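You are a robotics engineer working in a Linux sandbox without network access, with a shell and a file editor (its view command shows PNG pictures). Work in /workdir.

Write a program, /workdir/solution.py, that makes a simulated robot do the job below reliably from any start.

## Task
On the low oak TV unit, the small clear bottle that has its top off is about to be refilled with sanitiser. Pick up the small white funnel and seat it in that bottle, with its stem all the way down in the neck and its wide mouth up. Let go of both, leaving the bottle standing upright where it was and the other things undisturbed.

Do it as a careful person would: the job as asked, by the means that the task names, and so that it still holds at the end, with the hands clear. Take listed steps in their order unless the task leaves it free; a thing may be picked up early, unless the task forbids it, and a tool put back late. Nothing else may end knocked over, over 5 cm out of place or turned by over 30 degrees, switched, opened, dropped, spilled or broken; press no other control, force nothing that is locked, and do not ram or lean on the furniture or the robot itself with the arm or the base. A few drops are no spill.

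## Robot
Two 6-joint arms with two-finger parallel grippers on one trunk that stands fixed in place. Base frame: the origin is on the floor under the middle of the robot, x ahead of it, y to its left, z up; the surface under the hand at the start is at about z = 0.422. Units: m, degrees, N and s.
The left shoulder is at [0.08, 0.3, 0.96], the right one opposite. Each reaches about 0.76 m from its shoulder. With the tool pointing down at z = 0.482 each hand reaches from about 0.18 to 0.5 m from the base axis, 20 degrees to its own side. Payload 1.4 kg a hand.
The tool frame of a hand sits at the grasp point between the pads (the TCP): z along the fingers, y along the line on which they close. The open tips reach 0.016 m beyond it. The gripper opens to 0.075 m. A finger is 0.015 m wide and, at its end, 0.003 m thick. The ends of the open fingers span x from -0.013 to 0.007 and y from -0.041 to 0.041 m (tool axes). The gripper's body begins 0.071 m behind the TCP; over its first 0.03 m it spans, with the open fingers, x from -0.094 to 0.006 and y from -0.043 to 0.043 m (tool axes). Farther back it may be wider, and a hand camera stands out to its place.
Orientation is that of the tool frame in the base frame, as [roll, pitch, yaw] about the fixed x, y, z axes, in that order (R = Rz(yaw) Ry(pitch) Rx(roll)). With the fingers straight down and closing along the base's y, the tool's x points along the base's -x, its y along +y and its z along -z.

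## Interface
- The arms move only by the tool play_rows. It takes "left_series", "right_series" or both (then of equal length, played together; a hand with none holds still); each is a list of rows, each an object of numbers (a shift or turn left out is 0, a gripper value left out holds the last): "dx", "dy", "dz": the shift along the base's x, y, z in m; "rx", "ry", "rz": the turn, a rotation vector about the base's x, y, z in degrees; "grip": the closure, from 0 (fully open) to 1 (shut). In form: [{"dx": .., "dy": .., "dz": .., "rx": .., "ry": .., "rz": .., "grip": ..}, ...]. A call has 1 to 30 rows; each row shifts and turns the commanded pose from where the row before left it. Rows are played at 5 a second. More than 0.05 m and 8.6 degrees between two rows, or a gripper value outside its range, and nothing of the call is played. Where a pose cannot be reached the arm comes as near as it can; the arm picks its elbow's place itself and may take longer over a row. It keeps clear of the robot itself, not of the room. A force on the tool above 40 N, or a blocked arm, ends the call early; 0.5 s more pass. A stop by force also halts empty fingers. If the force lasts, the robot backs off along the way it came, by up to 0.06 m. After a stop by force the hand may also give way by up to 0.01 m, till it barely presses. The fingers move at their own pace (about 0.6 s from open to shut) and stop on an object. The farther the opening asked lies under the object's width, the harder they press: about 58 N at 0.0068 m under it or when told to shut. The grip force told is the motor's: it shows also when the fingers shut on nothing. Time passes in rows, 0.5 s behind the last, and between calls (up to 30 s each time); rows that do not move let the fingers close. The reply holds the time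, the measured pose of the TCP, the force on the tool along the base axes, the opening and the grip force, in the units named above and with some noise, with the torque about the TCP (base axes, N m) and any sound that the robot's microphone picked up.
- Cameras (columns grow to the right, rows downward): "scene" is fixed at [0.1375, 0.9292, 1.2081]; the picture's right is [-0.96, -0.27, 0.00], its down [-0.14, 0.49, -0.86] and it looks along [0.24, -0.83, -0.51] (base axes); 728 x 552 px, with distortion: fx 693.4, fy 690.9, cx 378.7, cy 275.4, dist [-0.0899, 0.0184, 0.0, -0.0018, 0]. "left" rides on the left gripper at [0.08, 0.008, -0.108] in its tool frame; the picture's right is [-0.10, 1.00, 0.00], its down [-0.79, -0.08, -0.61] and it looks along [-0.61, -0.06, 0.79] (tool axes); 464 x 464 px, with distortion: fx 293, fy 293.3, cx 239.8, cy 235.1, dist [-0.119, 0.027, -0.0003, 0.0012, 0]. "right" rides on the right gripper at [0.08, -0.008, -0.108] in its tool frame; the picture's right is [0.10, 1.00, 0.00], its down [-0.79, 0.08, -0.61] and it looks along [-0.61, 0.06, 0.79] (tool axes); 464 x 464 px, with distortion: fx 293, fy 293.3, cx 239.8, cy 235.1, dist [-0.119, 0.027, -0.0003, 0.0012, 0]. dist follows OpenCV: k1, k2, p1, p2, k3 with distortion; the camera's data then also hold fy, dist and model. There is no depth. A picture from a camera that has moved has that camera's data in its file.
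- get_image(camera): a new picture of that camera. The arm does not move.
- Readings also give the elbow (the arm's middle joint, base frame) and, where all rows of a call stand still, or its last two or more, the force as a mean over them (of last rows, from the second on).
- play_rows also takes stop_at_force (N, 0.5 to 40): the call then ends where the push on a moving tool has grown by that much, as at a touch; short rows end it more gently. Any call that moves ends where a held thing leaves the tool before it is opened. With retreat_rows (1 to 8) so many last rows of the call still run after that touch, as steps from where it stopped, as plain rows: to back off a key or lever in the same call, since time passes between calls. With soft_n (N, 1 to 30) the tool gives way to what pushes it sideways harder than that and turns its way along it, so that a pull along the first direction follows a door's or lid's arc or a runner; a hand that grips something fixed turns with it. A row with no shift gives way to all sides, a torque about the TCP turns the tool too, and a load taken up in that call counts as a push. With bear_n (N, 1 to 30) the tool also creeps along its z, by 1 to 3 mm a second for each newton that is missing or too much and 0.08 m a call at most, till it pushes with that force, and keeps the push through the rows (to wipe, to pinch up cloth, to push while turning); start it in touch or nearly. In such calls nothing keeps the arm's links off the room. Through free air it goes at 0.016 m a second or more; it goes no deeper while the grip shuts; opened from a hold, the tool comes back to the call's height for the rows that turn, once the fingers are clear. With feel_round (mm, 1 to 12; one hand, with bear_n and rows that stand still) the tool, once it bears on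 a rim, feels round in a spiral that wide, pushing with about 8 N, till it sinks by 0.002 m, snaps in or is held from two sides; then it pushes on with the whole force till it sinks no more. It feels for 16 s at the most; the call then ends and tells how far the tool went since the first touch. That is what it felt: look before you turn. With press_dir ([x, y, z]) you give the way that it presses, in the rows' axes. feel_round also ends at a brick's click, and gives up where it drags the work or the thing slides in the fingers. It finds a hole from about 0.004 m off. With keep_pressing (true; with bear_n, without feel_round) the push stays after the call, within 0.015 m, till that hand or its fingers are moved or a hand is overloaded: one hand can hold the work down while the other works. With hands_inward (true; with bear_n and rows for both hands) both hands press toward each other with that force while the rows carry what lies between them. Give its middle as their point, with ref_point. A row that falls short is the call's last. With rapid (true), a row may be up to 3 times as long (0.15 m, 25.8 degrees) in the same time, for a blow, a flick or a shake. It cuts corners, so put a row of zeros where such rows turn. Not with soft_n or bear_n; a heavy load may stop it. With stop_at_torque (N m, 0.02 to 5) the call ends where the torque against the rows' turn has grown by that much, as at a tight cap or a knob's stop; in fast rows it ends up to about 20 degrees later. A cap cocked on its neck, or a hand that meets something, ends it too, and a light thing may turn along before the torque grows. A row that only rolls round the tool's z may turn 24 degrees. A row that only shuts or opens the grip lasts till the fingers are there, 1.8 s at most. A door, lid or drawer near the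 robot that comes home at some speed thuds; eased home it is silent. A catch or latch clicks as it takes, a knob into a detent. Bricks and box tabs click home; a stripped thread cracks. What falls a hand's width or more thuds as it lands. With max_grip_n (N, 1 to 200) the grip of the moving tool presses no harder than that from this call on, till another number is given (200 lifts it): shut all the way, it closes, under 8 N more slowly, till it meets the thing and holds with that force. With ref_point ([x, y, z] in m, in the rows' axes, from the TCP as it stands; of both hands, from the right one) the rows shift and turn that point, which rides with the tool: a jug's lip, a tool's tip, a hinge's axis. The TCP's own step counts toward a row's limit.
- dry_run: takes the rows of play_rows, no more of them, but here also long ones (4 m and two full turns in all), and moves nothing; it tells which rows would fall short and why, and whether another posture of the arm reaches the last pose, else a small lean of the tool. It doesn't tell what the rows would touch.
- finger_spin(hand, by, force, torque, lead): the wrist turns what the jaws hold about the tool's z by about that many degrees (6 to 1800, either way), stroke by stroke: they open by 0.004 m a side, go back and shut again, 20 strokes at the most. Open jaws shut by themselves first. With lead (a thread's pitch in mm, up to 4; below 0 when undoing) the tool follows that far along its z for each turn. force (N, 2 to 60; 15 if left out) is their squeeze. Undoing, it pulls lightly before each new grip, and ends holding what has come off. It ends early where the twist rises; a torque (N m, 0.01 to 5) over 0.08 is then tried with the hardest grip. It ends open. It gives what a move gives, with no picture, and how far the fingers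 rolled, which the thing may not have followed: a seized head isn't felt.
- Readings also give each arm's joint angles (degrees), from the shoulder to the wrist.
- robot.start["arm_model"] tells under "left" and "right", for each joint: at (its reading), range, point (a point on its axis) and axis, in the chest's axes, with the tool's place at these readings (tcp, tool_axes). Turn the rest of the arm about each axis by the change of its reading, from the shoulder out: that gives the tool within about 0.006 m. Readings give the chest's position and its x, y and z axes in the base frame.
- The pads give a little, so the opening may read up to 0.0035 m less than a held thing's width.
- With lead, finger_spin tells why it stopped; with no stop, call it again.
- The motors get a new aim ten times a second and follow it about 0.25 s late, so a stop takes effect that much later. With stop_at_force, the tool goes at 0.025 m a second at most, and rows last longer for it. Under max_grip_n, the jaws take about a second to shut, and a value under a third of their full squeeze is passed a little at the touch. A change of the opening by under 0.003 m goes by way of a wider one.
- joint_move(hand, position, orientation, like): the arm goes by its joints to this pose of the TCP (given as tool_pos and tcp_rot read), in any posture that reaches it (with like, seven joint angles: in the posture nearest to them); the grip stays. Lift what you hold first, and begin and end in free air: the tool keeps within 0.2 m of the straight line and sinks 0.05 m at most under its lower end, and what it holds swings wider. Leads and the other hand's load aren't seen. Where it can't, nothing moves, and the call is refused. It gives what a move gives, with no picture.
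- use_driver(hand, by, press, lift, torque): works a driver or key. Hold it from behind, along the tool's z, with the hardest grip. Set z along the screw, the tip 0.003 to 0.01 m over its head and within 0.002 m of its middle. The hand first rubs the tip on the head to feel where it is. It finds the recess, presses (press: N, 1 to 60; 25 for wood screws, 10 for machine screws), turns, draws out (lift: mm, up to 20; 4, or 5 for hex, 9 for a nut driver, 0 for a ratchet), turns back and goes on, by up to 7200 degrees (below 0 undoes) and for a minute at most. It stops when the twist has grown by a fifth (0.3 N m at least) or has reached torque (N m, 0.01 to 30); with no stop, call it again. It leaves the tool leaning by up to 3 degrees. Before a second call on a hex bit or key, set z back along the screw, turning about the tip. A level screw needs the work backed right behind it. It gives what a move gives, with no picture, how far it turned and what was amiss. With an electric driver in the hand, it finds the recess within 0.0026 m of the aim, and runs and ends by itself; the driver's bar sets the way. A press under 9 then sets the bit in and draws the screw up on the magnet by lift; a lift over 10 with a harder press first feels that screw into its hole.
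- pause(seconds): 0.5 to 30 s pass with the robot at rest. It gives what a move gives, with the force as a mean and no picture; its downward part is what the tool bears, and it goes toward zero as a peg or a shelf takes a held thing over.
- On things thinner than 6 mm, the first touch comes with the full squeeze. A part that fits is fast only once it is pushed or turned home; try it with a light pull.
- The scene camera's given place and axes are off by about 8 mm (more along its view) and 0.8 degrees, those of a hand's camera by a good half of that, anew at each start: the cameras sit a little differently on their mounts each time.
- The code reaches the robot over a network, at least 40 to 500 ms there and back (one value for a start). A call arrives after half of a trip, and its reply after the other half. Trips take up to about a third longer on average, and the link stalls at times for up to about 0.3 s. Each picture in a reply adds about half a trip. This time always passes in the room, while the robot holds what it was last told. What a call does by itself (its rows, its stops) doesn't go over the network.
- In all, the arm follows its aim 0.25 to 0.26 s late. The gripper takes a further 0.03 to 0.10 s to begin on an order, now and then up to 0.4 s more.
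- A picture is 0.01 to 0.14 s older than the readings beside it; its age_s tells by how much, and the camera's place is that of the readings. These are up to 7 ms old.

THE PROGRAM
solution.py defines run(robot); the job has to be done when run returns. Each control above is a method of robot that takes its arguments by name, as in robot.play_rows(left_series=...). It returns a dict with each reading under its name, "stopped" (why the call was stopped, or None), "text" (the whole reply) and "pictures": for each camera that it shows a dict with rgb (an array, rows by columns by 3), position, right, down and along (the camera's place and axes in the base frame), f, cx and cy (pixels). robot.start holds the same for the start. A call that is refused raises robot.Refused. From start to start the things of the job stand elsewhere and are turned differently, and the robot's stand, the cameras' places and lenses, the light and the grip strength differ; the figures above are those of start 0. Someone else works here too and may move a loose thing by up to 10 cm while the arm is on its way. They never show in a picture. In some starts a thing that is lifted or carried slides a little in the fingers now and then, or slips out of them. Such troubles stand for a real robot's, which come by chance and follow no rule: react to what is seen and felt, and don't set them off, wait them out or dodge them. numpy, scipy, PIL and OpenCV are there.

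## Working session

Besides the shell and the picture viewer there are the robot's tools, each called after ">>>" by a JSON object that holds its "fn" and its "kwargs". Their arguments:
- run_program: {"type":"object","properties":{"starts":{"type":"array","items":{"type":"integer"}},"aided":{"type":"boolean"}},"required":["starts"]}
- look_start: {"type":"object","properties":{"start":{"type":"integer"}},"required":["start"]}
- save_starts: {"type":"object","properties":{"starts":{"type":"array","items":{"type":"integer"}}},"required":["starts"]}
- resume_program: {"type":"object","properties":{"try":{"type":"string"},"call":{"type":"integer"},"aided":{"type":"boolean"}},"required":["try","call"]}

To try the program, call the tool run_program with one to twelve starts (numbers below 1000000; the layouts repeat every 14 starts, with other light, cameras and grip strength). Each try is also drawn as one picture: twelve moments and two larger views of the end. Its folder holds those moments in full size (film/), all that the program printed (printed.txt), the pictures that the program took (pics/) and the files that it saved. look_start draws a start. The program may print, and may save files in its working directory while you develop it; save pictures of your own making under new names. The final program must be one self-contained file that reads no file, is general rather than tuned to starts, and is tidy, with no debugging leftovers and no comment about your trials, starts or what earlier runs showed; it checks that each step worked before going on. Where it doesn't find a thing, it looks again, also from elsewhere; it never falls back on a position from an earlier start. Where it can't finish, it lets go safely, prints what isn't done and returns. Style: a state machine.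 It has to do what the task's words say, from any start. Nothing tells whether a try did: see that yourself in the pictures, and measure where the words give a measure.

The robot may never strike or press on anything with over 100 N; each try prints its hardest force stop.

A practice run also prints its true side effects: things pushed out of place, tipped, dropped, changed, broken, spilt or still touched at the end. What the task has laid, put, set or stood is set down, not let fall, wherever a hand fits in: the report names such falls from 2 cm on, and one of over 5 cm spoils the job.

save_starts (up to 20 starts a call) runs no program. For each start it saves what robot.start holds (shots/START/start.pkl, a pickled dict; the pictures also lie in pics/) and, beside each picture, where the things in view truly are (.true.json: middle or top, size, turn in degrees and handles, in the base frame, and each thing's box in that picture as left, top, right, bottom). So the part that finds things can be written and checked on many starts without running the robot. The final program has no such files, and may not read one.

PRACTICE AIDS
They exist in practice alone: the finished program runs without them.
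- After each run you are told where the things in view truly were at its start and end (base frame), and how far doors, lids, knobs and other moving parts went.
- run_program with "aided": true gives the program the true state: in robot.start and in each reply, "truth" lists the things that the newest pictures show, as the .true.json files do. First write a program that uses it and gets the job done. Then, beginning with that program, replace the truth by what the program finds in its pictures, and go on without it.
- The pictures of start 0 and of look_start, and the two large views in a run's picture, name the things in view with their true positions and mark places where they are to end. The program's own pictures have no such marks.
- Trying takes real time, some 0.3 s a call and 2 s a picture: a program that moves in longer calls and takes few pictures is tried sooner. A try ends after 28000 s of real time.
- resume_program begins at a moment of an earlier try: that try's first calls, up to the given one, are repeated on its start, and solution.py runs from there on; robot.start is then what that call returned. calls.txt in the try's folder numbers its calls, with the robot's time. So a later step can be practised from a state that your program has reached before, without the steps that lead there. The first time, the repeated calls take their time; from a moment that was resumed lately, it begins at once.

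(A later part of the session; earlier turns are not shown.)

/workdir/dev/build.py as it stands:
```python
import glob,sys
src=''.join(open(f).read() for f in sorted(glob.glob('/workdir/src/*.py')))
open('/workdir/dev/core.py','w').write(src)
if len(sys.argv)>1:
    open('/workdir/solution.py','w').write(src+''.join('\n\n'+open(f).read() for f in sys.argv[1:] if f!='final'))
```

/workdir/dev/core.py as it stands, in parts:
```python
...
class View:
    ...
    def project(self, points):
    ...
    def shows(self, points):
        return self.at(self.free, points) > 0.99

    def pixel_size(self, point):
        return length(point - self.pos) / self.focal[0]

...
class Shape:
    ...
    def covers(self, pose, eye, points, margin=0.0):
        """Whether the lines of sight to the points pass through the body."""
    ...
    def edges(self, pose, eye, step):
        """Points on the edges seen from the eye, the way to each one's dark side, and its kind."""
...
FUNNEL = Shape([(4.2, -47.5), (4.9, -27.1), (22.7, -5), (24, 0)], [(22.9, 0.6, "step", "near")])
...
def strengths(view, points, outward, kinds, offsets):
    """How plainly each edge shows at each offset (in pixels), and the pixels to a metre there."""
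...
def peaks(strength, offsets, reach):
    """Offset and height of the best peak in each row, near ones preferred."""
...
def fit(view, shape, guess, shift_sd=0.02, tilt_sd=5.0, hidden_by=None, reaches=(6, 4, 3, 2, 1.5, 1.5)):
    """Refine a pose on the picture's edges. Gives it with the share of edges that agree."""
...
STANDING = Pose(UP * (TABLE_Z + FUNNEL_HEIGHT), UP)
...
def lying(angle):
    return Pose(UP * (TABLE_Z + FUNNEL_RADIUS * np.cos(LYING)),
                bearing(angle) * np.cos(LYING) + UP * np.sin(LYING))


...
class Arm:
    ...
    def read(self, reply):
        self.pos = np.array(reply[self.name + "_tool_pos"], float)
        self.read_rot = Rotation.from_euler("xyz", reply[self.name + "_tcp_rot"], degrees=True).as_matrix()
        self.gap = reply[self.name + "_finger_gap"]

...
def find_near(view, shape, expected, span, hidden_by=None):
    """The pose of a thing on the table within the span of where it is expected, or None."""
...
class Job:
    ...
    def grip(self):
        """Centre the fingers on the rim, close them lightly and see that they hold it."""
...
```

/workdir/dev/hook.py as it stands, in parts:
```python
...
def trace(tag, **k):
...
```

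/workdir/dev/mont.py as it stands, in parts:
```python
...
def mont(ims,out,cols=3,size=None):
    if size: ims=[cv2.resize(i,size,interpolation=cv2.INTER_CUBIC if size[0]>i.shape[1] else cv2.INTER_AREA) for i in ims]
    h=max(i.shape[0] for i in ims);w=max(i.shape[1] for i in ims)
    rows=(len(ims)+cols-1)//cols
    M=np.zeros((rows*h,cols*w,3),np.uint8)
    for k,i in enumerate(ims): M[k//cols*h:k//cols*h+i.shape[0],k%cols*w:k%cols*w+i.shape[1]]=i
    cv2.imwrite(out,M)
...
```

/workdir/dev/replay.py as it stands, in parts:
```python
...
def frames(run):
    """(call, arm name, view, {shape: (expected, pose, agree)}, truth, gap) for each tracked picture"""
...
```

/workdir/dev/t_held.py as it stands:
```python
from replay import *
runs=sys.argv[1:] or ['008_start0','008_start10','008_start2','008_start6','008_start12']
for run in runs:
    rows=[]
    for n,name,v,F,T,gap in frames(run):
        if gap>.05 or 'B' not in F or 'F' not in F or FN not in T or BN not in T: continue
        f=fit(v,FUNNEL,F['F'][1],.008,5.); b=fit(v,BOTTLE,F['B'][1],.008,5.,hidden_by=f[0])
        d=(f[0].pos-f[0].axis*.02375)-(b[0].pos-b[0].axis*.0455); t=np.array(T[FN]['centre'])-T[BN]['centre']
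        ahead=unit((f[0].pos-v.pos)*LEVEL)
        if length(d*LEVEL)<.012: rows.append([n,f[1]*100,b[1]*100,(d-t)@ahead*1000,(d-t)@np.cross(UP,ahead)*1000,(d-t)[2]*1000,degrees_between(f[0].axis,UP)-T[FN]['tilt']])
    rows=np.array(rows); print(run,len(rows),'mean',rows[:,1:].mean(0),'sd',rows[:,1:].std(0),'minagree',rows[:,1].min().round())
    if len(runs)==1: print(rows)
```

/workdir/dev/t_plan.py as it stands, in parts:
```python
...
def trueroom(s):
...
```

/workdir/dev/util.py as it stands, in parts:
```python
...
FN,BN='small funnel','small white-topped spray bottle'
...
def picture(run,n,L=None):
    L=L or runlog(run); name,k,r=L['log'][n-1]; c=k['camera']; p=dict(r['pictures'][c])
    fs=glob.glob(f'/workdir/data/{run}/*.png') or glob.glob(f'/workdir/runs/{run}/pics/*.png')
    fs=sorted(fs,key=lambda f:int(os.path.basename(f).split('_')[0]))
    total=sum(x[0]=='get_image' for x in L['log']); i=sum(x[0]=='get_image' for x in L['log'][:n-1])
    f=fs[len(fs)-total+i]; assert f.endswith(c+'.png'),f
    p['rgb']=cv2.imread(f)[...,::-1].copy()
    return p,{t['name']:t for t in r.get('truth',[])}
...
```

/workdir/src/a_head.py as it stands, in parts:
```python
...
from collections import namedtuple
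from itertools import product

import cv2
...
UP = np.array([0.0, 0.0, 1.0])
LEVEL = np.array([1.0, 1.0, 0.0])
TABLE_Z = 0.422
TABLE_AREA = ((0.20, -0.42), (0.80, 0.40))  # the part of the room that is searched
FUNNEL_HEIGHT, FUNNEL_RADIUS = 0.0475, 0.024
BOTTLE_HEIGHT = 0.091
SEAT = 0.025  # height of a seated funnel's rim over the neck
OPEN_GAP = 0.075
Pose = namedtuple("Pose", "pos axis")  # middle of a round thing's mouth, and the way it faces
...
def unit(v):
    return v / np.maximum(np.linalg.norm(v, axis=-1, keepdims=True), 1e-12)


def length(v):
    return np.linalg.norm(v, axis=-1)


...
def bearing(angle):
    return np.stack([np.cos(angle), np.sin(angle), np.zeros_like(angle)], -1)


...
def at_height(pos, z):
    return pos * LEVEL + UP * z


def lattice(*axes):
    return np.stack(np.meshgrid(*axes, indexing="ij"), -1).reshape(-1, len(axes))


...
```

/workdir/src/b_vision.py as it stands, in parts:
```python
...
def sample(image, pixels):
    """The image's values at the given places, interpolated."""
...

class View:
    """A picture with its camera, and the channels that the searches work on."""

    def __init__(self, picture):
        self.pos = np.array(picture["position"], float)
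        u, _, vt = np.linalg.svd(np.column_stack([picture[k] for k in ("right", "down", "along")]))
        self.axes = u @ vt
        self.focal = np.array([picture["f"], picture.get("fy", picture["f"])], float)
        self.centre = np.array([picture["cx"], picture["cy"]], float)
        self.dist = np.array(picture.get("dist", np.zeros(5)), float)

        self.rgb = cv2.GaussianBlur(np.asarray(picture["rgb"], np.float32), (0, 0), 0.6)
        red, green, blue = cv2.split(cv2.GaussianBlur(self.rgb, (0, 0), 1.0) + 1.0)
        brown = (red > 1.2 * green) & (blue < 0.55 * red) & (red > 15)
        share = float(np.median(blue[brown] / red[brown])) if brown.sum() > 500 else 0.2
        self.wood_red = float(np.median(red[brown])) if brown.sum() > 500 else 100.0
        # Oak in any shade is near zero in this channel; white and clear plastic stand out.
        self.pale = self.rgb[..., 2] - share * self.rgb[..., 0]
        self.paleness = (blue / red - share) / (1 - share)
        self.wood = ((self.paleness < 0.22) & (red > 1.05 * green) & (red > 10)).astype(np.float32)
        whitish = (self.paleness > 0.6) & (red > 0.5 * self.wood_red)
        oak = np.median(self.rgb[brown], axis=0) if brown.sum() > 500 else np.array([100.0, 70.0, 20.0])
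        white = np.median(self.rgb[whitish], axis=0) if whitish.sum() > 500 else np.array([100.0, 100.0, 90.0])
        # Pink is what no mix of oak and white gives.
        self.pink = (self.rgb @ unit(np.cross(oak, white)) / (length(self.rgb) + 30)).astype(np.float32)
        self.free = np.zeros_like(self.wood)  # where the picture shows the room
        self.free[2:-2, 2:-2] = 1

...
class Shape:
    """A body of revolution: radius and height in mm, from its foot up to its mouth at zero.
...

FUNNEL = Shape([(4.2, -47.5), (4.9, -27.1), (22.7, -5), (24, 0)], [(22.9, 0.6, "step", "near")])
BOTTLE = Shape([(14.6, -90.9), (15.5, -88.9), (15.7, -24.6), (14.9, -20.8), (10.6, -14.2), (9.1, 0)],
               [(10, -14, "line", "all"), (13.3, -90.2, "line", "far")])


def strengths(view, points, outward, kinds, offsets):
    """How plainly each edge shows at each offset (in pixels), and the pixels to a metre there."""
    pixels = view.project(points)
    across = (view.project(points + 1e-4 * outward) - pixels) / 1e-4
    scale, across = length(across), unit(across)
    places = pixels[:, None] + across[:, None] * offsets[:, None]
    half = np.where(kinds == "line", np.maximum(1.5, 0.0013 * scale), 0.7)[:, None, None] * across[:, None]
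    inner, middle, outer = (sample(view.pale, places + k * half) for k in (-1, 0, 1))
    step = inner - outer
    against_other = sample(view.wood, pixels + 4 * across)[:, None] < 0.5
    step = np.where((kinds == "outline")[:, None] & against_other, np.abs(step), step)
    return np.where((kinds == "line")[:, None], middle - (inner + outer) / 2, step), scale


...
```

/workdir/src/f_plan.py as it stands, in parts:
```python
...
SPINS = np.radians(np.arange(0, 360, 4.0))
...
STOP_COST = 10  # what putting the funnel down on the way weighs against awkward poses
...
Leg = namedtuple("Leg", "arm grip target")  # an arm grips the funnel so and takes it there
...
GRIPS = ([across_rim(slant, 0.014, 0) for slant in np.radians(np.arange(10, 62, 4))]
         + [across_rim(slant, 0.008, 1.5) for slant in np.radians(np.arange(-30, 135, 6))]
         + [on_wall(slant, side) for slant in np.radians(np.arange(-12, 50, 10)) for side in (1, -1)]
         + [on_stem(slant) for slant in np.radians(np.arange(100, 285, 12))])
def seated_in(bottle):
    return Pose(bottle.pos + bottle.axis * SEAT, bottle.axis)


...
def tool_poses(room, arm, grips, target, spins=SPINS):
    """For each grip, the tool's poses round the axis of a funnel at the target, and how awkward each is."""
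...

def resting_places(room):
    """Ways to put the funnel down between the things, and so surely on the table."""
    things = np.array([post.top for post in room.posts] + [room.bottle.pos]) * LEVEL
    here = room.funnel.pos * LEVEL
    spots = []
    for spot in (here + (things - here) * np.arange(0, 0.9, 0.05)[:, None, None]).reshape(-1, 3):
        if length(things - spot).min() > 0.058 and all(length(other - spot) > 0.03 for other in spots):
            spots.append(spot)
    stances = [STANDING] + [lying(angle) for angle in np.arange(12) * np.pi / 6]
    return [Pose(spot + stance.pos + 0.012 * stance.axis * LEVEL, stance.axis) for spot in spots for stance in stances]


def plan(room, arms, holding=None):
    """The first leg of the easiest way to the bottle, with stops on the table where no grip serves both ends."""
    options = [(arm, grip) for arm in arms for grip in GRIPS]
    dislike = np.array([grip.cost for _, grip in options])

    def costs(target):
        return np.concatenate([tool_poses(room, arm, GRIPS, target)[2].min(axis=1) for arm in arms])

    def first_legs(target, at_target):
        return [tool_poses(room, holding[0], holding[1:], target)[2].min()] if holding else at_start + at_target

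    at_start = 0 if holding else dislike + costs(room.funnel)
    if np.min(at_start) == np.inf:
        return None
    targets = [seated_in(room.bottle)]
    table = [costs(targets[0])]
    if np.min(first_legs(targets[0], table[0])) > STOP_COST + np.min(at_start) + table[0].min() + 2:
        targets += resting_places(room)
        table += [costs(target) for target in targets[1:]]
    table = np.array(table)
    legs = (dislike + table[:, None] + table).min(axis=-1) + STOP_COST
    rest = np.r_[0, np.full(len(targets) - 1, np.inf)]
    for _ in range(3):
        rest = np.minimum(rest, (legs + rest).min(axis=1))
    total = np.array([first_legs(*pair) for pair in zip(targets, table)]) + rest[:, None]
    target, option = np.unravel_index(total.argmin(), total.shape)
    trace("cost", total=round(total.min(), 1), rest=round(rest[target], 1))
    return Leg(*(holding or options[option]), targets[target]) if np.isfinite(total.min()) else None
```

```bash
cd /workdir && python3 - <<'E'
p='src/b_vision.py'; s=open(p).read()
s=s.replace('''    step = np.where((kinds == "outline")[:, None] & against_other, np.abs(step), step)
''','''    contrast = length(sample(view.colour, places - half) - sample(view.colour, places + half))
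    step = np.where((kinds == "outline")[:, None] & against_other, contrast, step)
''')
s=s.replace('''        self.free = np.zeros_like(self.wood)''','''        grey = self.rgb.mean(axis=2, keepdims=True)
        self.colour = (KL * grey + KC * (self.rgb - grey)).astype(np.float32)  # hue counts for more than shading
        self.free = np.zeros_like(self.wood)''')
s=s.replace('''class View:''','''import os
KL, KC = float(os.environ.get("KL", .5)), float(os.environ.get("KC", 1))
class View:''')
open(p,'w').write(s)
E
python3 dev/build.py; cd dev; for kc in 0.5 1 2; do echo KC $kc; KL=.5 KC=$kc python3 t_held.py; done
```

```text
KC 0.5
008_start0 11 mean [81.  91.  -2.1 -0.1 -0.7 -1.7] sd [13.2  0.9  1.3  0.4  0.4  0.5] minagree 61.0
008_start10 18 mean [89.3 96.1 -2.1  0.1 -1.2 -1.6] sd [3.9 1.9 0.7 0.4 0.6 0.6] minagree 84.0
008_start2 17 mean [88.9 90.2 -1.4 -0.4 -1.7 -1.4] sd [4.8 2.1 0.7 0.4 0.4 0.7] minagree 82.0
008_start6 23 mean [70.9 85.1 -1.2 -0.3 -2.5  0.3] sd [8.  4.1 2.  0.5 0.6 1.7] minagree 59.0
008_start12 10 mean [86.3 96.1  0.4 -0.  -3.3 -1.6] sd [3.9 2.3 0.9 0.3 0.4 0.3] minagree 80.0
KC 1
008_start0 11 mean [82.  90.9 -2.1 -0.1 -0.7 -1.7] sd [12.5  1.   1.3  0.4  0.4  0.5] minagree 64.0
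008_start10 18 mean [90.  96.1 -2.1  0.1 -1.2 -1.6] sd [3.7 1.9 0.7 0.4 0.6 0.6] minagree 84.0
008_start2 17 mean [90.7 90.2 -1.4 -0.4 -1.7 -1.4] sd [4.4 2.3 0.7 0.4 0.4 0.7] minagree 84.0
008_start6 23 mean [73.6 85.  -0.6 -0.3 -2.6  0.3] sd [7.2 4.1 1.  0.5 0.5 1.8] minagree 64.0
008_start12 10 mean [87.5 96.1  0.5 -0.  -3.3 -1.6] sd [3.4 2.3 0.9 0.3 0.4 0.3] minagree 81.0
KC 2
008_start0 11 mean [83.6 90.6 -2.1 -0.1 -0.7 -1.8] sd [12.1  0.9  1.2  0.4  0.4  0.4] minagree 64.0
008_start10 18 mean [91.1 96.1 -2.   0.1 -1.2 -1.6] sd [3.  1.9 0.7 0.4 0.6 0.6] minagree 87.0
008_start2 17 mean [94.1 90.1 -1.4 -0.4 -1.7 -1.3] sd [3.3 2.4 0.7 0.4 0.4 0.7] minagree 89.0
008_start6 23 mean [74.9 85.  -0.6 -0.2 -2.6  0.3] sd [6.6 4.  1.1 0.5 0.5 1.8] minagree 65.0
008_start12 10 mean [88.7 96.1  0.5 -0.  -3.3 -1.6] sd [2.9 2.3 0.9 0.3 0.5 0.3] minagree 83.0
```

```bash
cd /workdir/dev && cat >> replay.py <<'E'
def show(v,shape,pose,size=480,half=None,hidden_by=None,extra=()):
    P,O,K=shape.edges(pose,v.pos,.0012); keep=v.shows(P)
    if hidden_by is not None: keep&=~FUNNEL.covers(hidden_by,v.pos,P,margin=.0015)
    off=np.arange(-2,2.01,.5); st,sc=strengths(v,P,O,K,off); m,h=peaks(st,off,1.5); ok=(np.abs(m)<.8)&(h>3)
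    uv=v.project(P); c=(uv.min(0)+uv.max(0))/2; half=half or np.abs(uv-c).max()*1.2; k=-size/2/half
    M=np.array([[k,0,size/2-k*c[0]],[0,k,size/2-k*c[1]]])
    im=cv2.warpAffine(v.rgb.astype(np.uint8)[...,::-1].copy(),M,(size,size),flags=cv2.INTER_CUBIC)
    for u,o,kk in zip((uv-c)*k+size/2,ok,keep): cv2.circle(im,tuple(int(x*16) for x in u),20,(255,0,0) if not kk else (0,255,0) if o else (0,0,255),-1,cv2.LINE_AA,4)
    return im
E
KL=.4 KC=2 python3 - <<'E'
from replay import *
ims=[]
for run,ns in (('008_start0',(30,51,62)),('008_start6',(34,49,126))):
    for n,name,v,F,T,gap in frames(run):
        if n in ns:
            f=fit(v,FUNNEL,F['F'][1],.008,5.); print(run,n,f[1],F['F'][2]); ims.append(show(v,FUNNEL,f[0]))
mont(ims,'/tmp/a.png',3)
E
```

```text
008_start0 30 0.9365079365079365 0.9153439153439153
008_start0 51 0.9206349206349206 0.8571428571428571
008_start0 62 0.8978494623655914 0.8556149732620321
008_start6 34 0.6741573033707865 0.6363636363636364
008_start6 49 0.6842105263157895 0.6432748538011696
008_start6 126 0.735632183908046 0.7028571428571428
```

View /tmp/a.png

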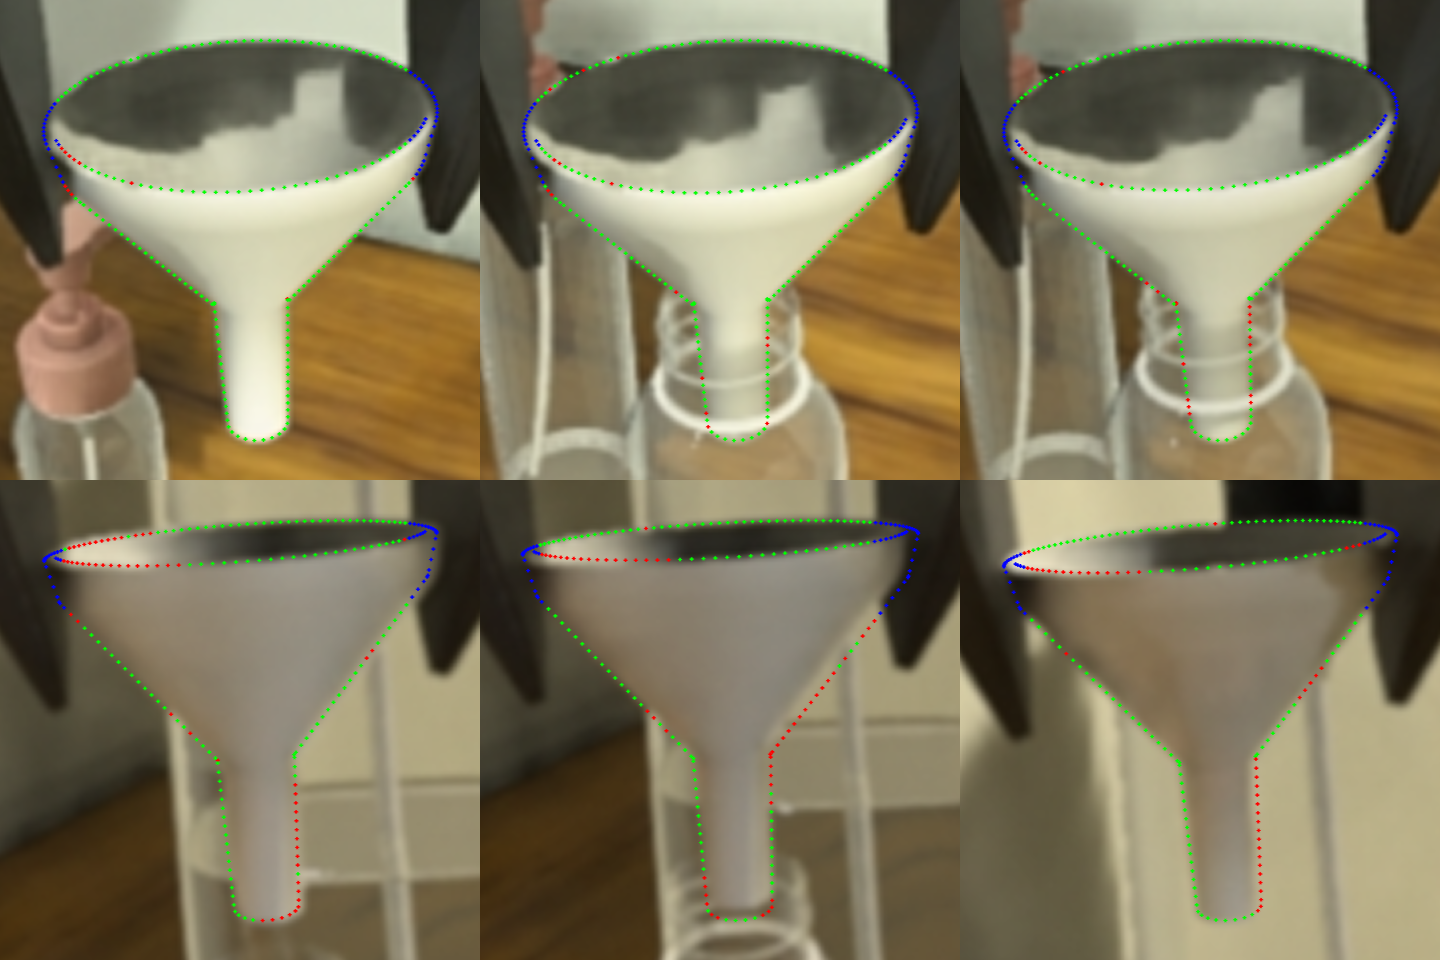

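```bash
cd /workdir/dev && KL=.4 KC=2 python3 - <<'E'
from replay import *
for run,ns in (('008_start0',(26,30)),('008_start6',(26,122,126,128)),('008_start12',(34,38)),('008_start2',(92,97))):
    for n,name,v,F,T,gap in frames(run):
        if n in ns:
            P=F['F'][1]; p,_=picture(run,n); raw=p['rgb'].astype(np.float32)
            side=unit(np.cross(P.pos-v.pos,P.axis)); xs=np.arange(-8,8.01,.1)/1000
            pts=P.pos-P.axis*np.arange(.036,.044,.0005)[:,None,None]+xs[:,None]*side
            prof=sample(raw,v.project(pts)).mean(0); out=[]
            for g in (1,2.2):
                y=(prof[:,2]/255)**g; d=np.abs(np.gradient(cv2.GaussianBlur(y[None],(0,0),3)[0])); h=len(xs)//2
                out.append((xs[h+20+d[h+20:].argmax()]-xs[d[:h-20].argmax()])*500)
            print(run,n,'r(gamma,linear)',np.round(out,2),'px/mm %.2f'%(1e-3/v.pixel_size(P.pos-.04*P.axis)),prof[::10,2].round().astype(int))
E
```

```text
008_start0 26 r(gamma,linear) [4.5 4.3] px/mm 1.79 [ 30  30  31  44 130 148 164 167 171 169 166 160 141  53  35  34  34]
008_start0 30 r(gamma,linear) [4.5 4.2] px/mm 1.78 [ 35  36  38  51 148 190 207 215 218 218 213 206 175  67  47  45  46]
008_start6 26 r(gamma,linear) [3.2 3.1] px/mm 1.99 [ 61  61  62  77 122 140 141 129 115 100  86  73  63  61  60  59  59]
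008_start6 122 r(gamma,linear) [3.2 3.1] px/mm 1.97 [ 68  68  69  83 114 132 130 122 114 100  85  72  63  67  64  63  63]
008_start6 126 r(gamma,linear) [4.1 4.2] px/mm 1.95 [142 140 140 134 103  96 105 112 117 122 123 118 132 138 137 137 137]
008_start6 128 r(gamma,linear) [3.6 3.5] px/mm 1.99 [106 108 106 105 103 111 125 135 142 143 139 141 145 115 108 109 109]
008_start12 34 r(gamma,linear) [4.5 4.2] px/mm 1.75 [ 20  19  19  28  63  84 100 111 116 121 118 113 111  29  19  19  19]
008_start12 38 r(gamma,linear) [4.5 4.3] px/mm 1.74 [ 20  20  20  38 103 116 117 112  98  91  86  82  77  30  21  21  21]
008_start2 92 r(gamma,linear) [4.5 4.4] px/mm 1.92 [17 18 18 25 57 60 54 49 46 46 45 44 42 26 22 22 23]
008_start2 97 r(gamma,linear) [4.5 3.5] px/mm 1.92 [ 51  48  51  57 148 154 152 147 142 132 118  92  88  60  59  61  63]
```

```bash
cd /workdir && python3 - <<'E'
p='src/b_vision.py'; s=open(p).read()
s=s.replace('''    places = pixels[:, None] + across[:, None] * offsets[:, None]
''','''    # Bright things look a little larger than they are, and the shapes are drawn so; dark ones look smaller.
    inside, outside = (sample(view.rgb, pixels + k * across).mean(axis=1) + 1 for k in (-2.5, 2.5))
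    shrunk = KB * (1 - np.tanh(2 * np.log(inside / outside))) * (kinds == "outline")
    places = pixels[:, None] + across[:, None] * (offsets - shrunk[:, None])[..., None]
''')
s=s.replace('''KL, KC = ''','''KB = float(os.environ.get("KB", 0))
KL, KC = ''')
open(p,'w').write(s)
E
python3 dev/build.py; cd dev; cat > t_held.py <<'E'
from replay import *
runs=sys.argv[1:] or ['008_start0','008_start10','008_start2','008_start6','008_start12']
for run in runs:
    rows=[];seat=[];held=[]
    for n,name,v,F,T,gap in frames(run):
        if 'B' not in F or 'F' not in F or FN not in T or BN not in T or not F['F'][1] or not F['B'][1] or T[FN]['centre'][2]<.5: continue
        f=fit(v,FUNNEL,F['F'][1],.008,5.); b=fit(v,BOTTLE,F['B'][1],.008,5.,hidden_by=f[0])
        d=(f[0].pos-f[0].axis*.02375)-(b[0].pos-b[0].axis*.0455); t=np.array(T[FN]['centre'])-T[BN]['centre']
        ahead=unit((f[0].pos-v.pos)*LEVEL)
        h=(f[0].pos-b[0].pos)@f[0].axis
        if T[FN]['centre'][2]<.5165: seat.append([gap>.05,(f[0].pos-h*f[0].axis-b[0].pos)@ahead*1000,h*1000])
        if gap<.05 and length(d*LEVEL)<.012: rows.append([n,f[1]*100,b[1]*100,(d-t)@ahead*1000,(d-t)@np.cross(UP,ahead)*1000,(d-t)[2]*1000,length(f[0].pos-v.pos)*1000])
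    rows=np.array(rows);seat=np.array(seat); print(run[4:],'mean',rows[:,1:6].mean(0),'sd',rows[:,3:].std(0),'min',rows[:,1].min().round(),'seat',seat[seat[:,0]==0,1:].mean(0),seat[seat[:,0]==1,1:].mean(0))
    if len(runs)==1: print(rows)
E
for kb in 0 0.35 0.6; do echo KB $kb; KB=$kb KL=.4 KC=2 python3 t_held.py; done;  KB=.35 KL=.4 KC=2 python3 t_held.py 008_start6
```

```text
KB 0
start0 mean [87.6 90.7 -2.2 -0.1 -0.7] sd [1.  0.4 0.4 0.2] min 66.0 seat [-1.7 24.9] [-3.9 28. ]
start10 mean [91.1 96.1 -2.   0.1 -1.2] sd [0.7 0.4 0.6 0.2] min 86.0 seat [-1.6 24.5] [-2.4 25.5]
start2 mean [94.4 90.3 -1.4 -0.4 -1.7] sd [0.7 0.4 0.4 0.2] min 90.0 seat [-2.  24.4] [-3.8 26.1]
start6 mean [75.1 84.4 -0.5 -0.2 -2.6] sd [1.1 0.5 0.5 1.5] min 66.0 seat [ 0.5 23.3] [-1.3 23.5]
start12 mean [88.5 96.1  0.5 -0.  -3.3] sd [0.9 0.3 0.5 0.3] min 83.0 seat [ 1.2 22.5] [-2.4 25.3]
KB 0.35
start0 mean [85.5 91.6 -3.2 -0.1 -0.1] sd [0.8 0.4 0.4 0.2] min 66.0 seat [-2.9 25.7] [-3.8 27.7]
start10 mean [91.6 96.1 -2.3  0.2 -1.2] sd [0.7 0.4 0.6 0.2] min 88.0 seat [-1.9 24.6] [-2.4 25.4]
start2 mean [93.6 90.2 -2.1 -0.4 -1.8] sd [1.1 0.4 0.4 0.6] min 79.0 seat [-2.2 24.3] [-3.6 25.7]
start6 mean [79.7 84.5 -1.7 -0.2 -2.3] sd [0.4 0.4 0.5 1.4] min 72.0 seat [-1.2 23.8] [-1.6 23.8]
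start12 mean [87.6 96.2 -0.6 -0.  -2.7] sd [0.8 0.3 0.4 0.2] min 82.0 seat [-0.  23.2] [-2.9 25.7]
KB 0.6
start0 mean [83.1 91.9 -3.7 -0.1  0.2] sd [0.9 0.3 0.4 0.4] min 65.0 seat [-3.3 26. ] [-3.7 27.5]
start10 mean [91.3 96.1 -2.5  0.2 -1.1] sd [0.7 0.4 0.6 0.2] min 87.0 seat [-2.1 24.6] [-2.3 25.2]
start2 mean [87.4 90.4 -1.8 -0.4 -1.9] sd [0.9 0.4 0.4 0.6] min 82.0 seat [-2.  24.2] [-3.4 25.5]
start6 mean [79.5 84.8 -2.6 -0.2 -2.1] sd [0.6 0.4 0.5 1.4] min 72.0 seat [-2.5 24.1] [-1.8 24. ]
start12 mean [86.1 96.3 -1.4 -0.1 -2.2] sd [0.8 0.3 0.4 0.1] min 78.0 seat [-0.9 23.7] [-3.4 26. ]
start6 mean [79.7 84.5 -1.7 -0.2 -2.3] sd [0.4 0.4 0.5 1.4] min 72.0 seat [-1.2 23.8] [-1.6 23.8]
[[ 30.   71.8  79.2  -1.3   0.8  -2.6 136.3]
 [ 32.   74.7  78.5  -1.4  -0.   -2.6 136.6]
 [ 34.   77.   76.8  -1.7   0.3  -2.5 136.3]
 [ 41.   76.4  82.5  -1.    0.   -2.7 136.2]
 [ 49.   74.9  85.7  -1.6  -0.1  -2.4 136. ]
 [ 53.   82.4  82.6  -1.5  -0.9  -1.6 136.2]
 [ 60.   81.7  84.5  -1.4  -0.3  -1.8 135.9]
 [ 67.   81.1  85.8  -1.8  -0.4  -1.8 135.8]
 [ 81.   80.8  90.8  -2.7  -0.1  -1.9 134.5]
 [126.   79.2  72.7  -2.4  -1.2  -2.2 137.8]
 [128.   74.8  83.3  -2.1  -0.1  -2.  133.8]
 [135.   77.4  83.5  -1.5  -0.5  -2.8 133.9]
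 [137.   75.   85.   -1.6  -0.4  -2.6 133.9]
 [145.   79.3  87.   -1.6  -0.5  -2.9 133.8]
 [148.   81.   88.6  -1.3  -0.5  -3.  133.7]
 [151.   85.2  85.9  -1.6   0.2  -2.1 133.6]
 [157.   79.8  86.9  -2.1   0.3  -2.3 133.7]
 [164.   75.   87.5  -2.    0.2  -2.3 133.7]
 [170.   81.6  88.2  -2.2  -0.1  -1.1 133.6]
 [174.   89.5  86.   -1.9  -0.3  -2.3 133.3]
 [176.   90.1  84.2  -1.4   0.3  -3.  133.5]
 [184.   83.3  87.4  -1.3  -0.3  -2.7 133.3]
 [186.   81.5  90.5  -1.7  -0.2  -1.5 133.5]]
```

```bash
cd /workdir && python3 - <<'E'
p='src/b_vision.py'; s=open(p).read()
a=s.index('import os\n'); b=s.index('class View:')
s=s[:a]+s[b:]
s=s.replace('(KL * grey + KC * (self.rgb - grey)).astype(np.float32)','0.4 * grey + 2 * (self.rgb - grey)').replace('KB * (1','0.35 * (1')
s=s.replace('''FUNNEL = Shape([(4.2, -47.5), (4.9, -27.1), (22.7, -5), (24, 0)], [(22.9, 0.6, "step", "near")])
BOTTLE = Shape([(14.6, -90.9), (15.5, -88.9), (15.7, -24.6), (14.9, -20.8), (10.6, -14.2), (9.1, 0)],
               [(10, -14, "line", "all"), (13.3, -90.2, "line", "far")])''','''FUNNEL = Shape([(4.25, -47.8), (4.9, -27.3), (22.85, -5), (24.15, 0)], [(23.05, 0.6, "step", "near")])
BOTTLE = Shape([(14.5, -90.3), (15.4, -88.3), (15.6, -24.4), (14.8, -20.7), (10.5, -14.1), (9.05, 0)],
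               [(9.9, -13.9, "line", "all"), (13.2, -89.6, "line", "far")])''')
open(p,'w').write(s)
E
sed -i 's/^SEAT = 0.025/SEAT = 0.024/' src/a_head.py; python3 dev/build.py; cd dev; python3 t_held.py; cat t_scan*.py 2>/dev/null | head -40; ls
```

```text
start0 mean [88.8 91.4 -1.4 -0.1 -1.2] sd [0.9 0.4 0.3 0.2] min 66.0 seat [-1.1 24.8] [-2.  25.7]
start10 mean [91.5 96.1 -0.6  0.2 -2.1] sd [0.7 0.4 0.5 0.2] min 88.0 seat [-0.1 23.8] [-0.3 23.6]
start2 mean [93.2 90.4  0.  -0.4 -2.1] sd [1.2 0.4 0.4 0.8] min 79.0 seat [-0.1 24. ] [-1.3 24.4]
start6 mean [79.7 84.2  0.1 -0.2 -2.9] sd [0.4 0.4 0.5 1.3] min 73.0 seat [ 0.5 23.3] [ 0.4 22.5]
start12 mean [88.2 95.9  1.2 -0.  -3.7] sd [0.7 0.3 0.3 0.1] min 81.0 seat [ 1.7 22.3] [-0.7 23.7]
build.py
calib.py
common.py
core.py
hook.py
keep.sh
kin.py
mont.py
replay.py
t_cov.py
t_held.py
t_lying.py
t_lying2.py
t_plan.py
t_plan2.py
t_scale.py
util.py
vis.py
```

```bash
cd /workdir/dev && cat > t_tilt.py <<'E'
from replay import *
runs=['008_start0','008_start10','008_start2','008_start6','008_start12','008_start13']
data=[];seats=[]
for run in runs:
    for n,name,v,F,T,gap in frames(run):
        if 'F' not in F or not F['F'][1] or FN not in T or BN not in T: continue
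        f,a=fit(v,FUNNEL,F['F'][1],.008,5.)
        if T[FN]['tilt']<=(1 if gap<.05 else 0) and a>.75 and T[BN]['tilt']==0:
            if 'B' in F and F['B'][1]: b=F['B'][1]
            else:
                e=Pose(f.pos+np.array(T[BN]['centre'])-T[FN]['centre']+UP*.0217,UP); b=find_near(v,BOTTLE,e,.02)
            if b: data.append((run,n,v,f,b,gap<.05))
        if .5<T[FN]['centre'][2]<.5165 and 'B' in F and F['B'][1]: seats.append((run,n,v,f,F['B'][1],gap>.05))
def shape(p):
    neck,foot,h,ring=p
    k=lambda r,z:(r*(neck if z>-15 else foot if z<-80 else 1),z*h)
    return Shape([k(*x) for x in [(14.5, -90.3), (15.4, -88.3), (15.6, -24.4), (14.8, -20.7), (10.5, -14.1), (9.05, 0)]],[(9.9*neck,-13.9*h,'line','all'),(13.2*foot,(-89.6+ring)*h,'line','far')])
def ev(p,verbose=False):
    S=shape(p);rows=[];ms=[]
    for run,n,v,f,b,held in data:
        b,a=fit(v,S,b,.008,5.,hidden_by=f); ahead=unit((b.pos-v.pos)*LEVEL)
        rows.append([n,held,a*100,np.degrees((b.axis-f.axis)@ahead),np.degrees((b.axis-f.axis)@np.cross(UP,ahead)),length(b.pos-v.pos)*1000,np.degrees(np.arcsin(unit(v.pos-b.pos)[2]))])
    for run,n,v,f,b,free in seats:
        b,a=fit(v,S,b,.008,5.,hidden_by=f); ahead=unit((b.pos-v.pos)*LEVEL); h=(f.pos-b.pos)@f.axis
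        ms.append([(f.pos-h*f.axis-b.pos)@ahead*1000,h*1000,a*100])
    rows=np.array(rows);ms=np.array(ms)
    if verbose: print(rows)
    print(p,'agree/tilt',rows[rows[:,1]==1,2:5].mean(0),rows[rows[:,1]==0,2:5].mean(0),'seat',ms.mean(0),ms.std(0))
if __name__=='__main__':
    ev((1,1,1,0),True)
    for p in [(.97,1,1,0),(1,1.02,1,0),(1,1,1.01,0),(1,1,1,-.7)]: ev(p)
E
python3 t_tilt.py
```

```text
[[ 13.    0.   99.3   2.5   0.4 248.8  19.8]
 [ 17.    0.   95.3   2.5   0.5 246.8  22.4]
 [ 28.    1.   92.9   3.4  -0.  220.3  47.2]
 [ 35.    1.   93.    2.    0.1 224.6  40.9]
 [ 13.    0.   55.1  -0.6  10.3 359.5  11.5]
 [ 17.    0.   66.2 -17.8   0.7 353.   15.3]
 [ 83.    0.   74.   -0.1   0.3 341.1   6.1]
 [ 13.    0.   85.7   2.3   0.4 286.6  10.4]
 [ 17.    0.   88.1   1.7   0.4 279.7  10.2]
 [ 21.    0.   80.6   0.5   0.4 255.2  -2.2]
 [ 28.    1.   80.9   2.6   0.5 206.7  34.4]
 [ 60.    1.   85.1   2.7  -0.1 147.   24.7]
 [ 67.    1.   84.9   3.6   0.  147.7  24.7]
 [109.    0.   89.5   1.8   0.4 278.9  10.7]
 [113.    0.   84.    2.    0.5 276.2  10. ]
 [115.    0.   81.5   4.4   0.5 262.1   4.1]
 [135.    1.   83.3   2.2   0.4 155.4  31.1]
 [145.    1.   86.4   2.    0.9 151.4  28.4]
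 [148.    1.   86.2   1.7   0.4 152.2  28.1]
 [ 17.    0.   96.5   2.6   0.4 252.2  21.4]
 [ 19.    0.  100.    2.7   0.2 237.3  14.8]
 [ 34.    1.   98.4   3.1   0.9 216.3   8.1]
 [ 18.    0.   84.6   2.5   0.3 289.5  13.8]]
(1, 1, 1, 0) agree/tilt [87.9  2.6  0.4] [84.3  0.5  1.1] seat [-0.1 23.8 95.8] [0.8 0.8 3. ]
(0.97, 1, 1, 0) agree/tilt [87.6  2.1  0.3] [85.6  0.4  1.1] seat [ 0.6 23.5 92.9] [1.  0.9 4. ]
(1, 1.02, 1, 0) agree/tilt [86.4  2.8  0.3] [84.   0.8  1.1] seat [-0.9 24.4 87.7] [1.1 1.  5.8]
(1, 1, 1.01, 0) agree/tilt [87.9  2.2  0.4] [86.  -0.   0.5] seat [ 0.1 23.5 95.8] [0.8 0.8 2.8]
(1, 1, 1, -0.7) agree/tilt [88.   2.2  0.4] [82.6  0.3  1.1] seat [ 0.2 23.7 95.6] [0.8 0.7 3.4]
```

```bash
cd /workdir/dev && python3 - <<'E'
from t_tilt import *
for run,n,v,f,b,held in data:
    if held: continue
    d=(b.pos-.0903*b.axis)-(f.pos-.0478*f.axis); ahead=unit((b.pos-v.pos)*LEVEL)
    print(run,n,'ahead %.0f'%(d@ahead*1000),'dz by funnel %.1f by bottle %.1f'%(d@f.axis*1000,d@b.axis*1000),' deg %.1f %.1f'%tuple(np.degrees([d@f.axis/(d@ahead),d@b.axis/(d@ahead)])))
E
```

```text
008_start0 13 ahead 118 dz by funnel 3.8 by bottle 8.3  deg 1.8 4.0
008_start0 17 ahead 116 dz by funnel 3.9 by bottle 8.0  deg 1.9 4.0
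008_start2 13 ahead 204 dz by funnel 1.4 by bottle 0.6  deg 0.4 0.2
008_start2 17 ahead 215 dz by funnel -18.7 by bottle -81.9  deg -5.0 -21.8
008_start2 83 ahead 181 dz by funnel 3.6 by bottle 2.5  deg 1.1 0.8
008_start6 13 ahead 141 dz by funnel 3.1 by bottle 8.1  deg 1.3 3.3
008_start6 17 ahead 137 dz by funnel 3.6 by bottle 6.9  deg 1.5 2.9
008_start6 21 ahead 143 dz by funnel 4.1 by bottle 4.9  deg 1.6 2.0
008_start6 109 ahead 133 dz by funnel 3.8 by bottle 7.1  deg 1.6 3.1
008_start6 113 ahead 134 dz by funnel 3.5 by bottle 7.3  deg 1.5 3.1
008_start6 115 ahead 137 dz by funnel 3.5 by bottle 12.6  deg 1.5 5.3
008_start12 17 ahead 80 dz by funnel 2.8 by bottle 6.1  deg 2.0 4.4
008_start12 19 ahead 81 dz by funnel 2.6 by bottle 6.2  deg 1.9 4.4
008_start13 18 ahead 141 dz by funnel 3.2 by bottle 8.6  deg 1.3 3.5
```

```bash
cd /workdir/dev && cat > t_tilt2.py <<'E'
from t_tilt import *
data=[d for d in data if length(d[4].pos-d[2].pos)<.3 and d[1] not in(21,115)]; seats=seats[::2]
x0=np.array([14.5,-90.3,15.4,15.6,-24.4,14.8,-20.7,10.5,-14.1,9.05,9.9,-13.9,13.2,-89.6])
def mk(x): return Shape([(x[0],x[1]),(x[2],x[1]+2),(x[3],x[4]),(x[5],x[6]),(x[7],x[8]),(x[9],0)],[(x[10],x[11],'line','all'),(x[12],x[13],'line','far')])
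def res(v,S,b,f):
    P,O,K=S.edges(b,v.pos,.0012); keep=v.shows(P)&~FUNNEL.covers(f,v.pos,P,margin=.0015)
    off=np.arange(-2,2.01,.5); st,sc=strengths(v,P[keep],O[keep],K[keep],off); m,h=peaks(st,off,1.5)
    return np.mean(np.where(h>3,m*m/(m*m+.25),1))
def J(x,pr=False):
    S=mk(x);R=[];T=[];Z=[];M=[];H=[]
    for run,n,v,f,b,held in data:
        b,a=fit(v,S,b,.008,5.,hidden_by=f,reaches=(2,1.5,1.5)); ahead=unit((b.pos-v.pos)*LEVEL)
        R.append(res(v,S,b,f));T.append(np.degrees((b.axis-f.axis)@ahead))
        if not held: Z.append(((b.pos-S.height*b.axis)-(f.pos-.0478*f.axis))@f.axis*1000)
    for run,n,v,f,b,free in seats:
        b,a=fit(v,S,b,.008,5.,hidden_by=f,reaches=(2,1.5,1.5)); ahead=unit((b.pos-v.pos)*LEVEL); h=(f.pos-b.pos)@f.axis
        R.append(res(v,S,b,f));M.append((f.pos-h*f.axis-b.pos)@ahead*1000);H.append(h*1000)
    if pr: print(x.round(2).tolist(),'res %.3f tilt %.2f (%.2f) foot %.2f seat %.2f (%.2f) h %.1f'%(np.mean(R),np.mean(T),np.std(T),np.mean(Z),np.mean(M),np.std(M),np.mean(H)),flush=True)
    return np.mean(R)+.01*np.mean(T)**2+.002*np.mean(Z)**2+.02*np.mean(M)**2
x=x0.copy();best=J(x,True)
for step in(.5,.3,.3,.15):
    for i in range(len(x)):
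        for s in(1,-1):
            ok=False
            while True:
                y=x.copy();y[i]+=s*step*(1 if x[i]<0 else .4);j=J(y)
                if j<best: best,x,ok=j,y,True
                else: break
            if ok: break
    J(x,True)
E
time python3 t_tilt2.py
```

```text
[14.5, -90.3, 15.4, 15.6, -24.4, 14.8, -20.7, 10.5, -14.1, 9.05, 9.9, -13.9, 13.2, -89.6] res 0.201 tilt 2.44 (0.52) foot 3.38 seat -0.32 (0.85) h 23.9
[14.5, -90.3, 15.2, 15.6, -24.9, 14.8, -20.7, 10.7, -14.1, 8.85, 9.7, -13.9, 13.0, -89.6] res 0.186 tilt 1.97 (0.52) foot 3.79 seat 0.69 (0.78) h 23.3
[14.38, -90.6, 15.32, 15.6, -24.3, 14.8, -20.7, 10.7, -14.1, 8.85, 9.7, -13.6, 12.88, -89.9] res 0.185 tilt 1.54 (0.57) foot 3.14 seat 0.82 (0.80) h 23.6
[14.5, -90.6, 15.44, 15.6, -24.3, 14.92, -20.4, 10.82, -14.1, 8.85, 9.7, -13.0, 12.88, -89.9] res 0.187 tilt 1.10 (0.70) foot 2.36 seat 0.77 (0.89) h 24.2
[14.56, -90.6, 15.5, 15.66, -23.85, 15.04, -20.25, 10.88, -13.95, 8.85, 9.64, -12.85, 12.94, -89.9] res 0.185 tilt 1.17 (0.65) foot 1.82 seat 0.26 (0.89) h 24.8
real	1m11.067s
user	1m10.946s
sys	0m0.312s
```

```bash
cd /workdir/dev && sed -i 's/^x0=.*/x0=np.array([14.56, -90.6, 15.5, 15.66, -23.85, 15.04, -20.25, 10.88, -13.95, 8.85, 9.64, -12.85, 12.94, -89.9])/; s/+.01\*np.mean(T)/+.02*np.mean(T)/; s/for step in(.5,.3,.3,.15)/for step in(.4,.25,.4,.25,.15,.25,.12)/' t_tilt2.py && python3 t_tilt2.py | tail -4
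```

```text
[14.46, -90.6, 15.5, 15.66, -23.75, 15.24, -20.0, 10.78, -12.25, 9.21, 9.64, -11.95, 13.04, -90.15] res 0.187 tilt 0.39 (0.84) foot 1.14 seat 0.53 (0.85) h 25.6
[14.46, -90.6, 15.56, 15.72, -23.75, 15.24, -19.85, 10.66, -12.25, 9.27, 9.64, -11.95, 13.22, -90.3] res 0.182 tilt 0.57 (0.76) foot 0.85 seat 0.04 (0.87) h 26.0
[14.66, -90.6, 15.56, 15.72, -23.75, 15.24, -19.85, 10.66, -12.25, 9.27, 9.64, -11.95, 13.22, -90.55] res 0.182 tilt 0.38 (0.79) foot 0.90 seat 0.13 (0.88) h 25.9
[14.76, -90.6, 15.56, 15.72, -23.75, 15.24, -19.85, 10.66, -12.13, 9.27, 9.69, -11.95, 13.27, -90.55] res 0.179 tilt 0.42 (0.83) foot 0.86 seat 0.00 (0.88) h 26.0
```

```bash
cd /workdir && python3 - <<'E'
p='src/b_vision.py'; s=open(p).read()
a=s.index('BOTTLE = Shape'); b=s.index('def strengths')
s=s[:a]+'''BOTTLE = Shape([(14.75, -90.6), (15.55, -88.6), (15.7, -23.75), (15.25, -19.85), (10.65, -12.15), (9.25, 0)],
               [(9.7, -11.95, "line", "all"), (13.25, -90.55, "line", "far")])


'''+s[b:]
open(p,'w').write(s)

p='src/a_head.py'; s=open(p).read()
s=s.replace('SEAT = 0.024','SEAT = 0.0255').replace('from itertools import product\n','')
s=s.replace('''TABLE_AREA =''','''TABLE_DEPTH = 0.37  # from its front edge to the wall
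TABLE_AREA =''')
open(p,'w').write(s)

p='src/f_plan.py'; s=open(p).read()
a=s.index('def resting_places')
s=s[:a]+'''def resting_places(room):
    """Ways to put the funnel down on the table, clear of the things and of the front edge."""
    away, wall = room.wall
    along = np.cross(UP, away)
    things = np.array([post.top for post in room.posts] + [room.bottle.pos]) * LEVEL
    spots = lattice(wall - TABLE_DEPTH + np.array([0.07, 0.105, 0.14]),
                    np.arange((things @ along).min() + 0.04, (things @ along).max() + 0.02, 0.035)) @ [away, along]
    spots = spots[length(spots[:, None] - things).min(axis=1) > 0.07]
    stances = [STANDING] + [lying(angle) for angle in np.arange(12) * np.pi / 6]
    return [Pose(spot + stance.pos + 0.02 * stance.axis * LEVEL, stance.axis) for spot in spots for stance in stances]


def plan(room, arms, first_arm=None, holding=None):
    """The first leg of the easiest way to the bottle, with stops on the table where no grip serves both ends."""
    options = [(arm, grip) for arm in arms for grip in GRIPS]
    dislike = np.array([grip.cost for _, grip in options])

    def costs(target):
        return np.concatenate([tool_poses(room, arm, GRIPS, target, SPINS[::2])[2].min(axis=1) for arm in arms])

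    if holding:
        firsts, at_start = [(first_arm, holding)], np.zeros(1)
    else:
        firsts = options
        at_start = dislike + costs(room.funnel) + [0 if first_arm in (arm, None) else np.inf for arm, _ in options]
    if at_start.min() == np.inf:
        return None

    def first_leg(target, at_target):
        return at_start + (tool_poses(room, first_arm, [holding], target)[2].min() if holding else at_target)

    targets = [seated_in(room.bottle)]
    table = [costs(targets[0])]
    if first_leg(targets[0], table[0]).min() > STOP_COST + at_start.min() + table[0].min() + 2:
        targets += resting_places(room)
        table += [costs(target) for target in targets[1:]]
    table = np.array(table)
    legs = (dislike + table[:, None] + table).min(axis=-1) + STOP_COST
    rest = np.r_[0, np.full(len(targets) - 1, np.inf)]
    for _ in range(3):
        rest = np.minimum(rest, (legs + rest).min(axis=1))
    total = np.array([first_leg(*pair) for pair in zip(targets, table)]) + rest[:, None]
    target, option = np.unravel_index(total.argmin(), total.shape)
    trace("cost", total=round(total.min(), 1), rest=round(rest[target], 1))
    return Leg(*firsts[option], targets[target]) if np.isfinite(total.min()) else None
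'''
open(p,'w').write(s)
E
python3 dev/build.py; cat > dev/t_cov2.py <<'E'
from t_cov import *
info={}
core.trace=lambda tag,**k:info.update(k)
def desc(leg):
    g=leg.grip; t=leg.target
    return '%s %s%.0f -> %s'%(leg.arm.name[0],'A' if g.opening>.03 else 'B' if g.seats else 'C',np.degrees(np.arctan2(-g.hold.axis[0],-g.hold.axis[2])),'seat' if t.pos[2]>.5 else '%s %s'%((t.pos[:2]*1000).round(),'up' if t.axis[2]>.9 else round(np.degrees(np.arctan2(t.axis[1],t.axis[0])))))
if __name__=='__main__':
  for s in range(14):
    room,arms=trueroom(s); F=room.funnel; o='%d '%s
    for f in (F,Pose(at_height(F.pos+.07*bearing(np.radians(-125.)),TABLE_Z),-UP)):
        room.funnel=f; info.clear(); t=time.time(); leg=plan(room,arms)
        o+='%s %s %.0fs | '%(leg and desc(leg),[float(x) for x in info.values()],time.time()-t)
    print(o,len(resting_places(room))//13,flush=True)
E
cd dev; python3 t_cov2.py
```

```text
0 l A30 -> seat [0.3, 0.0] 0s | None [inf, 0.0] 3s |  13
1 l A42 -> seat [0.2, 0.0] 0s | None [inf, 0.0] 4s |  17
2 l A38 -> [454.  42.] up [15.0, 15.0] 5s | None [inf, 0.0] 5s |  21
3 r A42 -> seat [4.3, 0.0] 0s | None [inf, 0.0] 4s |  17
4 l A42 -> seat [0.4, 0.0] 0s | None [inf, 0.0] 1s |  6
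5 r A38 -> seat [3.9, 0.0] 0s | None [inf, 0.0] 5s |  21
6 l A46 -> seat [1.7, 0.0] 0s | None [inf, 0.0] 3s |  14
7 l A42 -> seat [0.9, 0.0] 0s | None [inf, 0.0] 3s |  13
8 r A38 -> seat [5.1, 0.0] 0s | None [inf, 0.0] 5s |  21
9 l A38 -> seat [0.8, 0.0] 0s | None [inf, 0.0] 2s |  8
10 l B28 -> seat [3.8, 0.0] 0s | None [inf, 0.0] 3s |  16
11 r A46 -> seat [7.1, 0.0] 0s | None [inf, 0.0] 5s |  21
12 l A26 -> seat [0.5, 0.0] 0s | None [inf, 0.0] 4s |  17
13 r B18 -> seat [8.5, 0.0] 0s | None [inf, 0.0] 3s |  15
```

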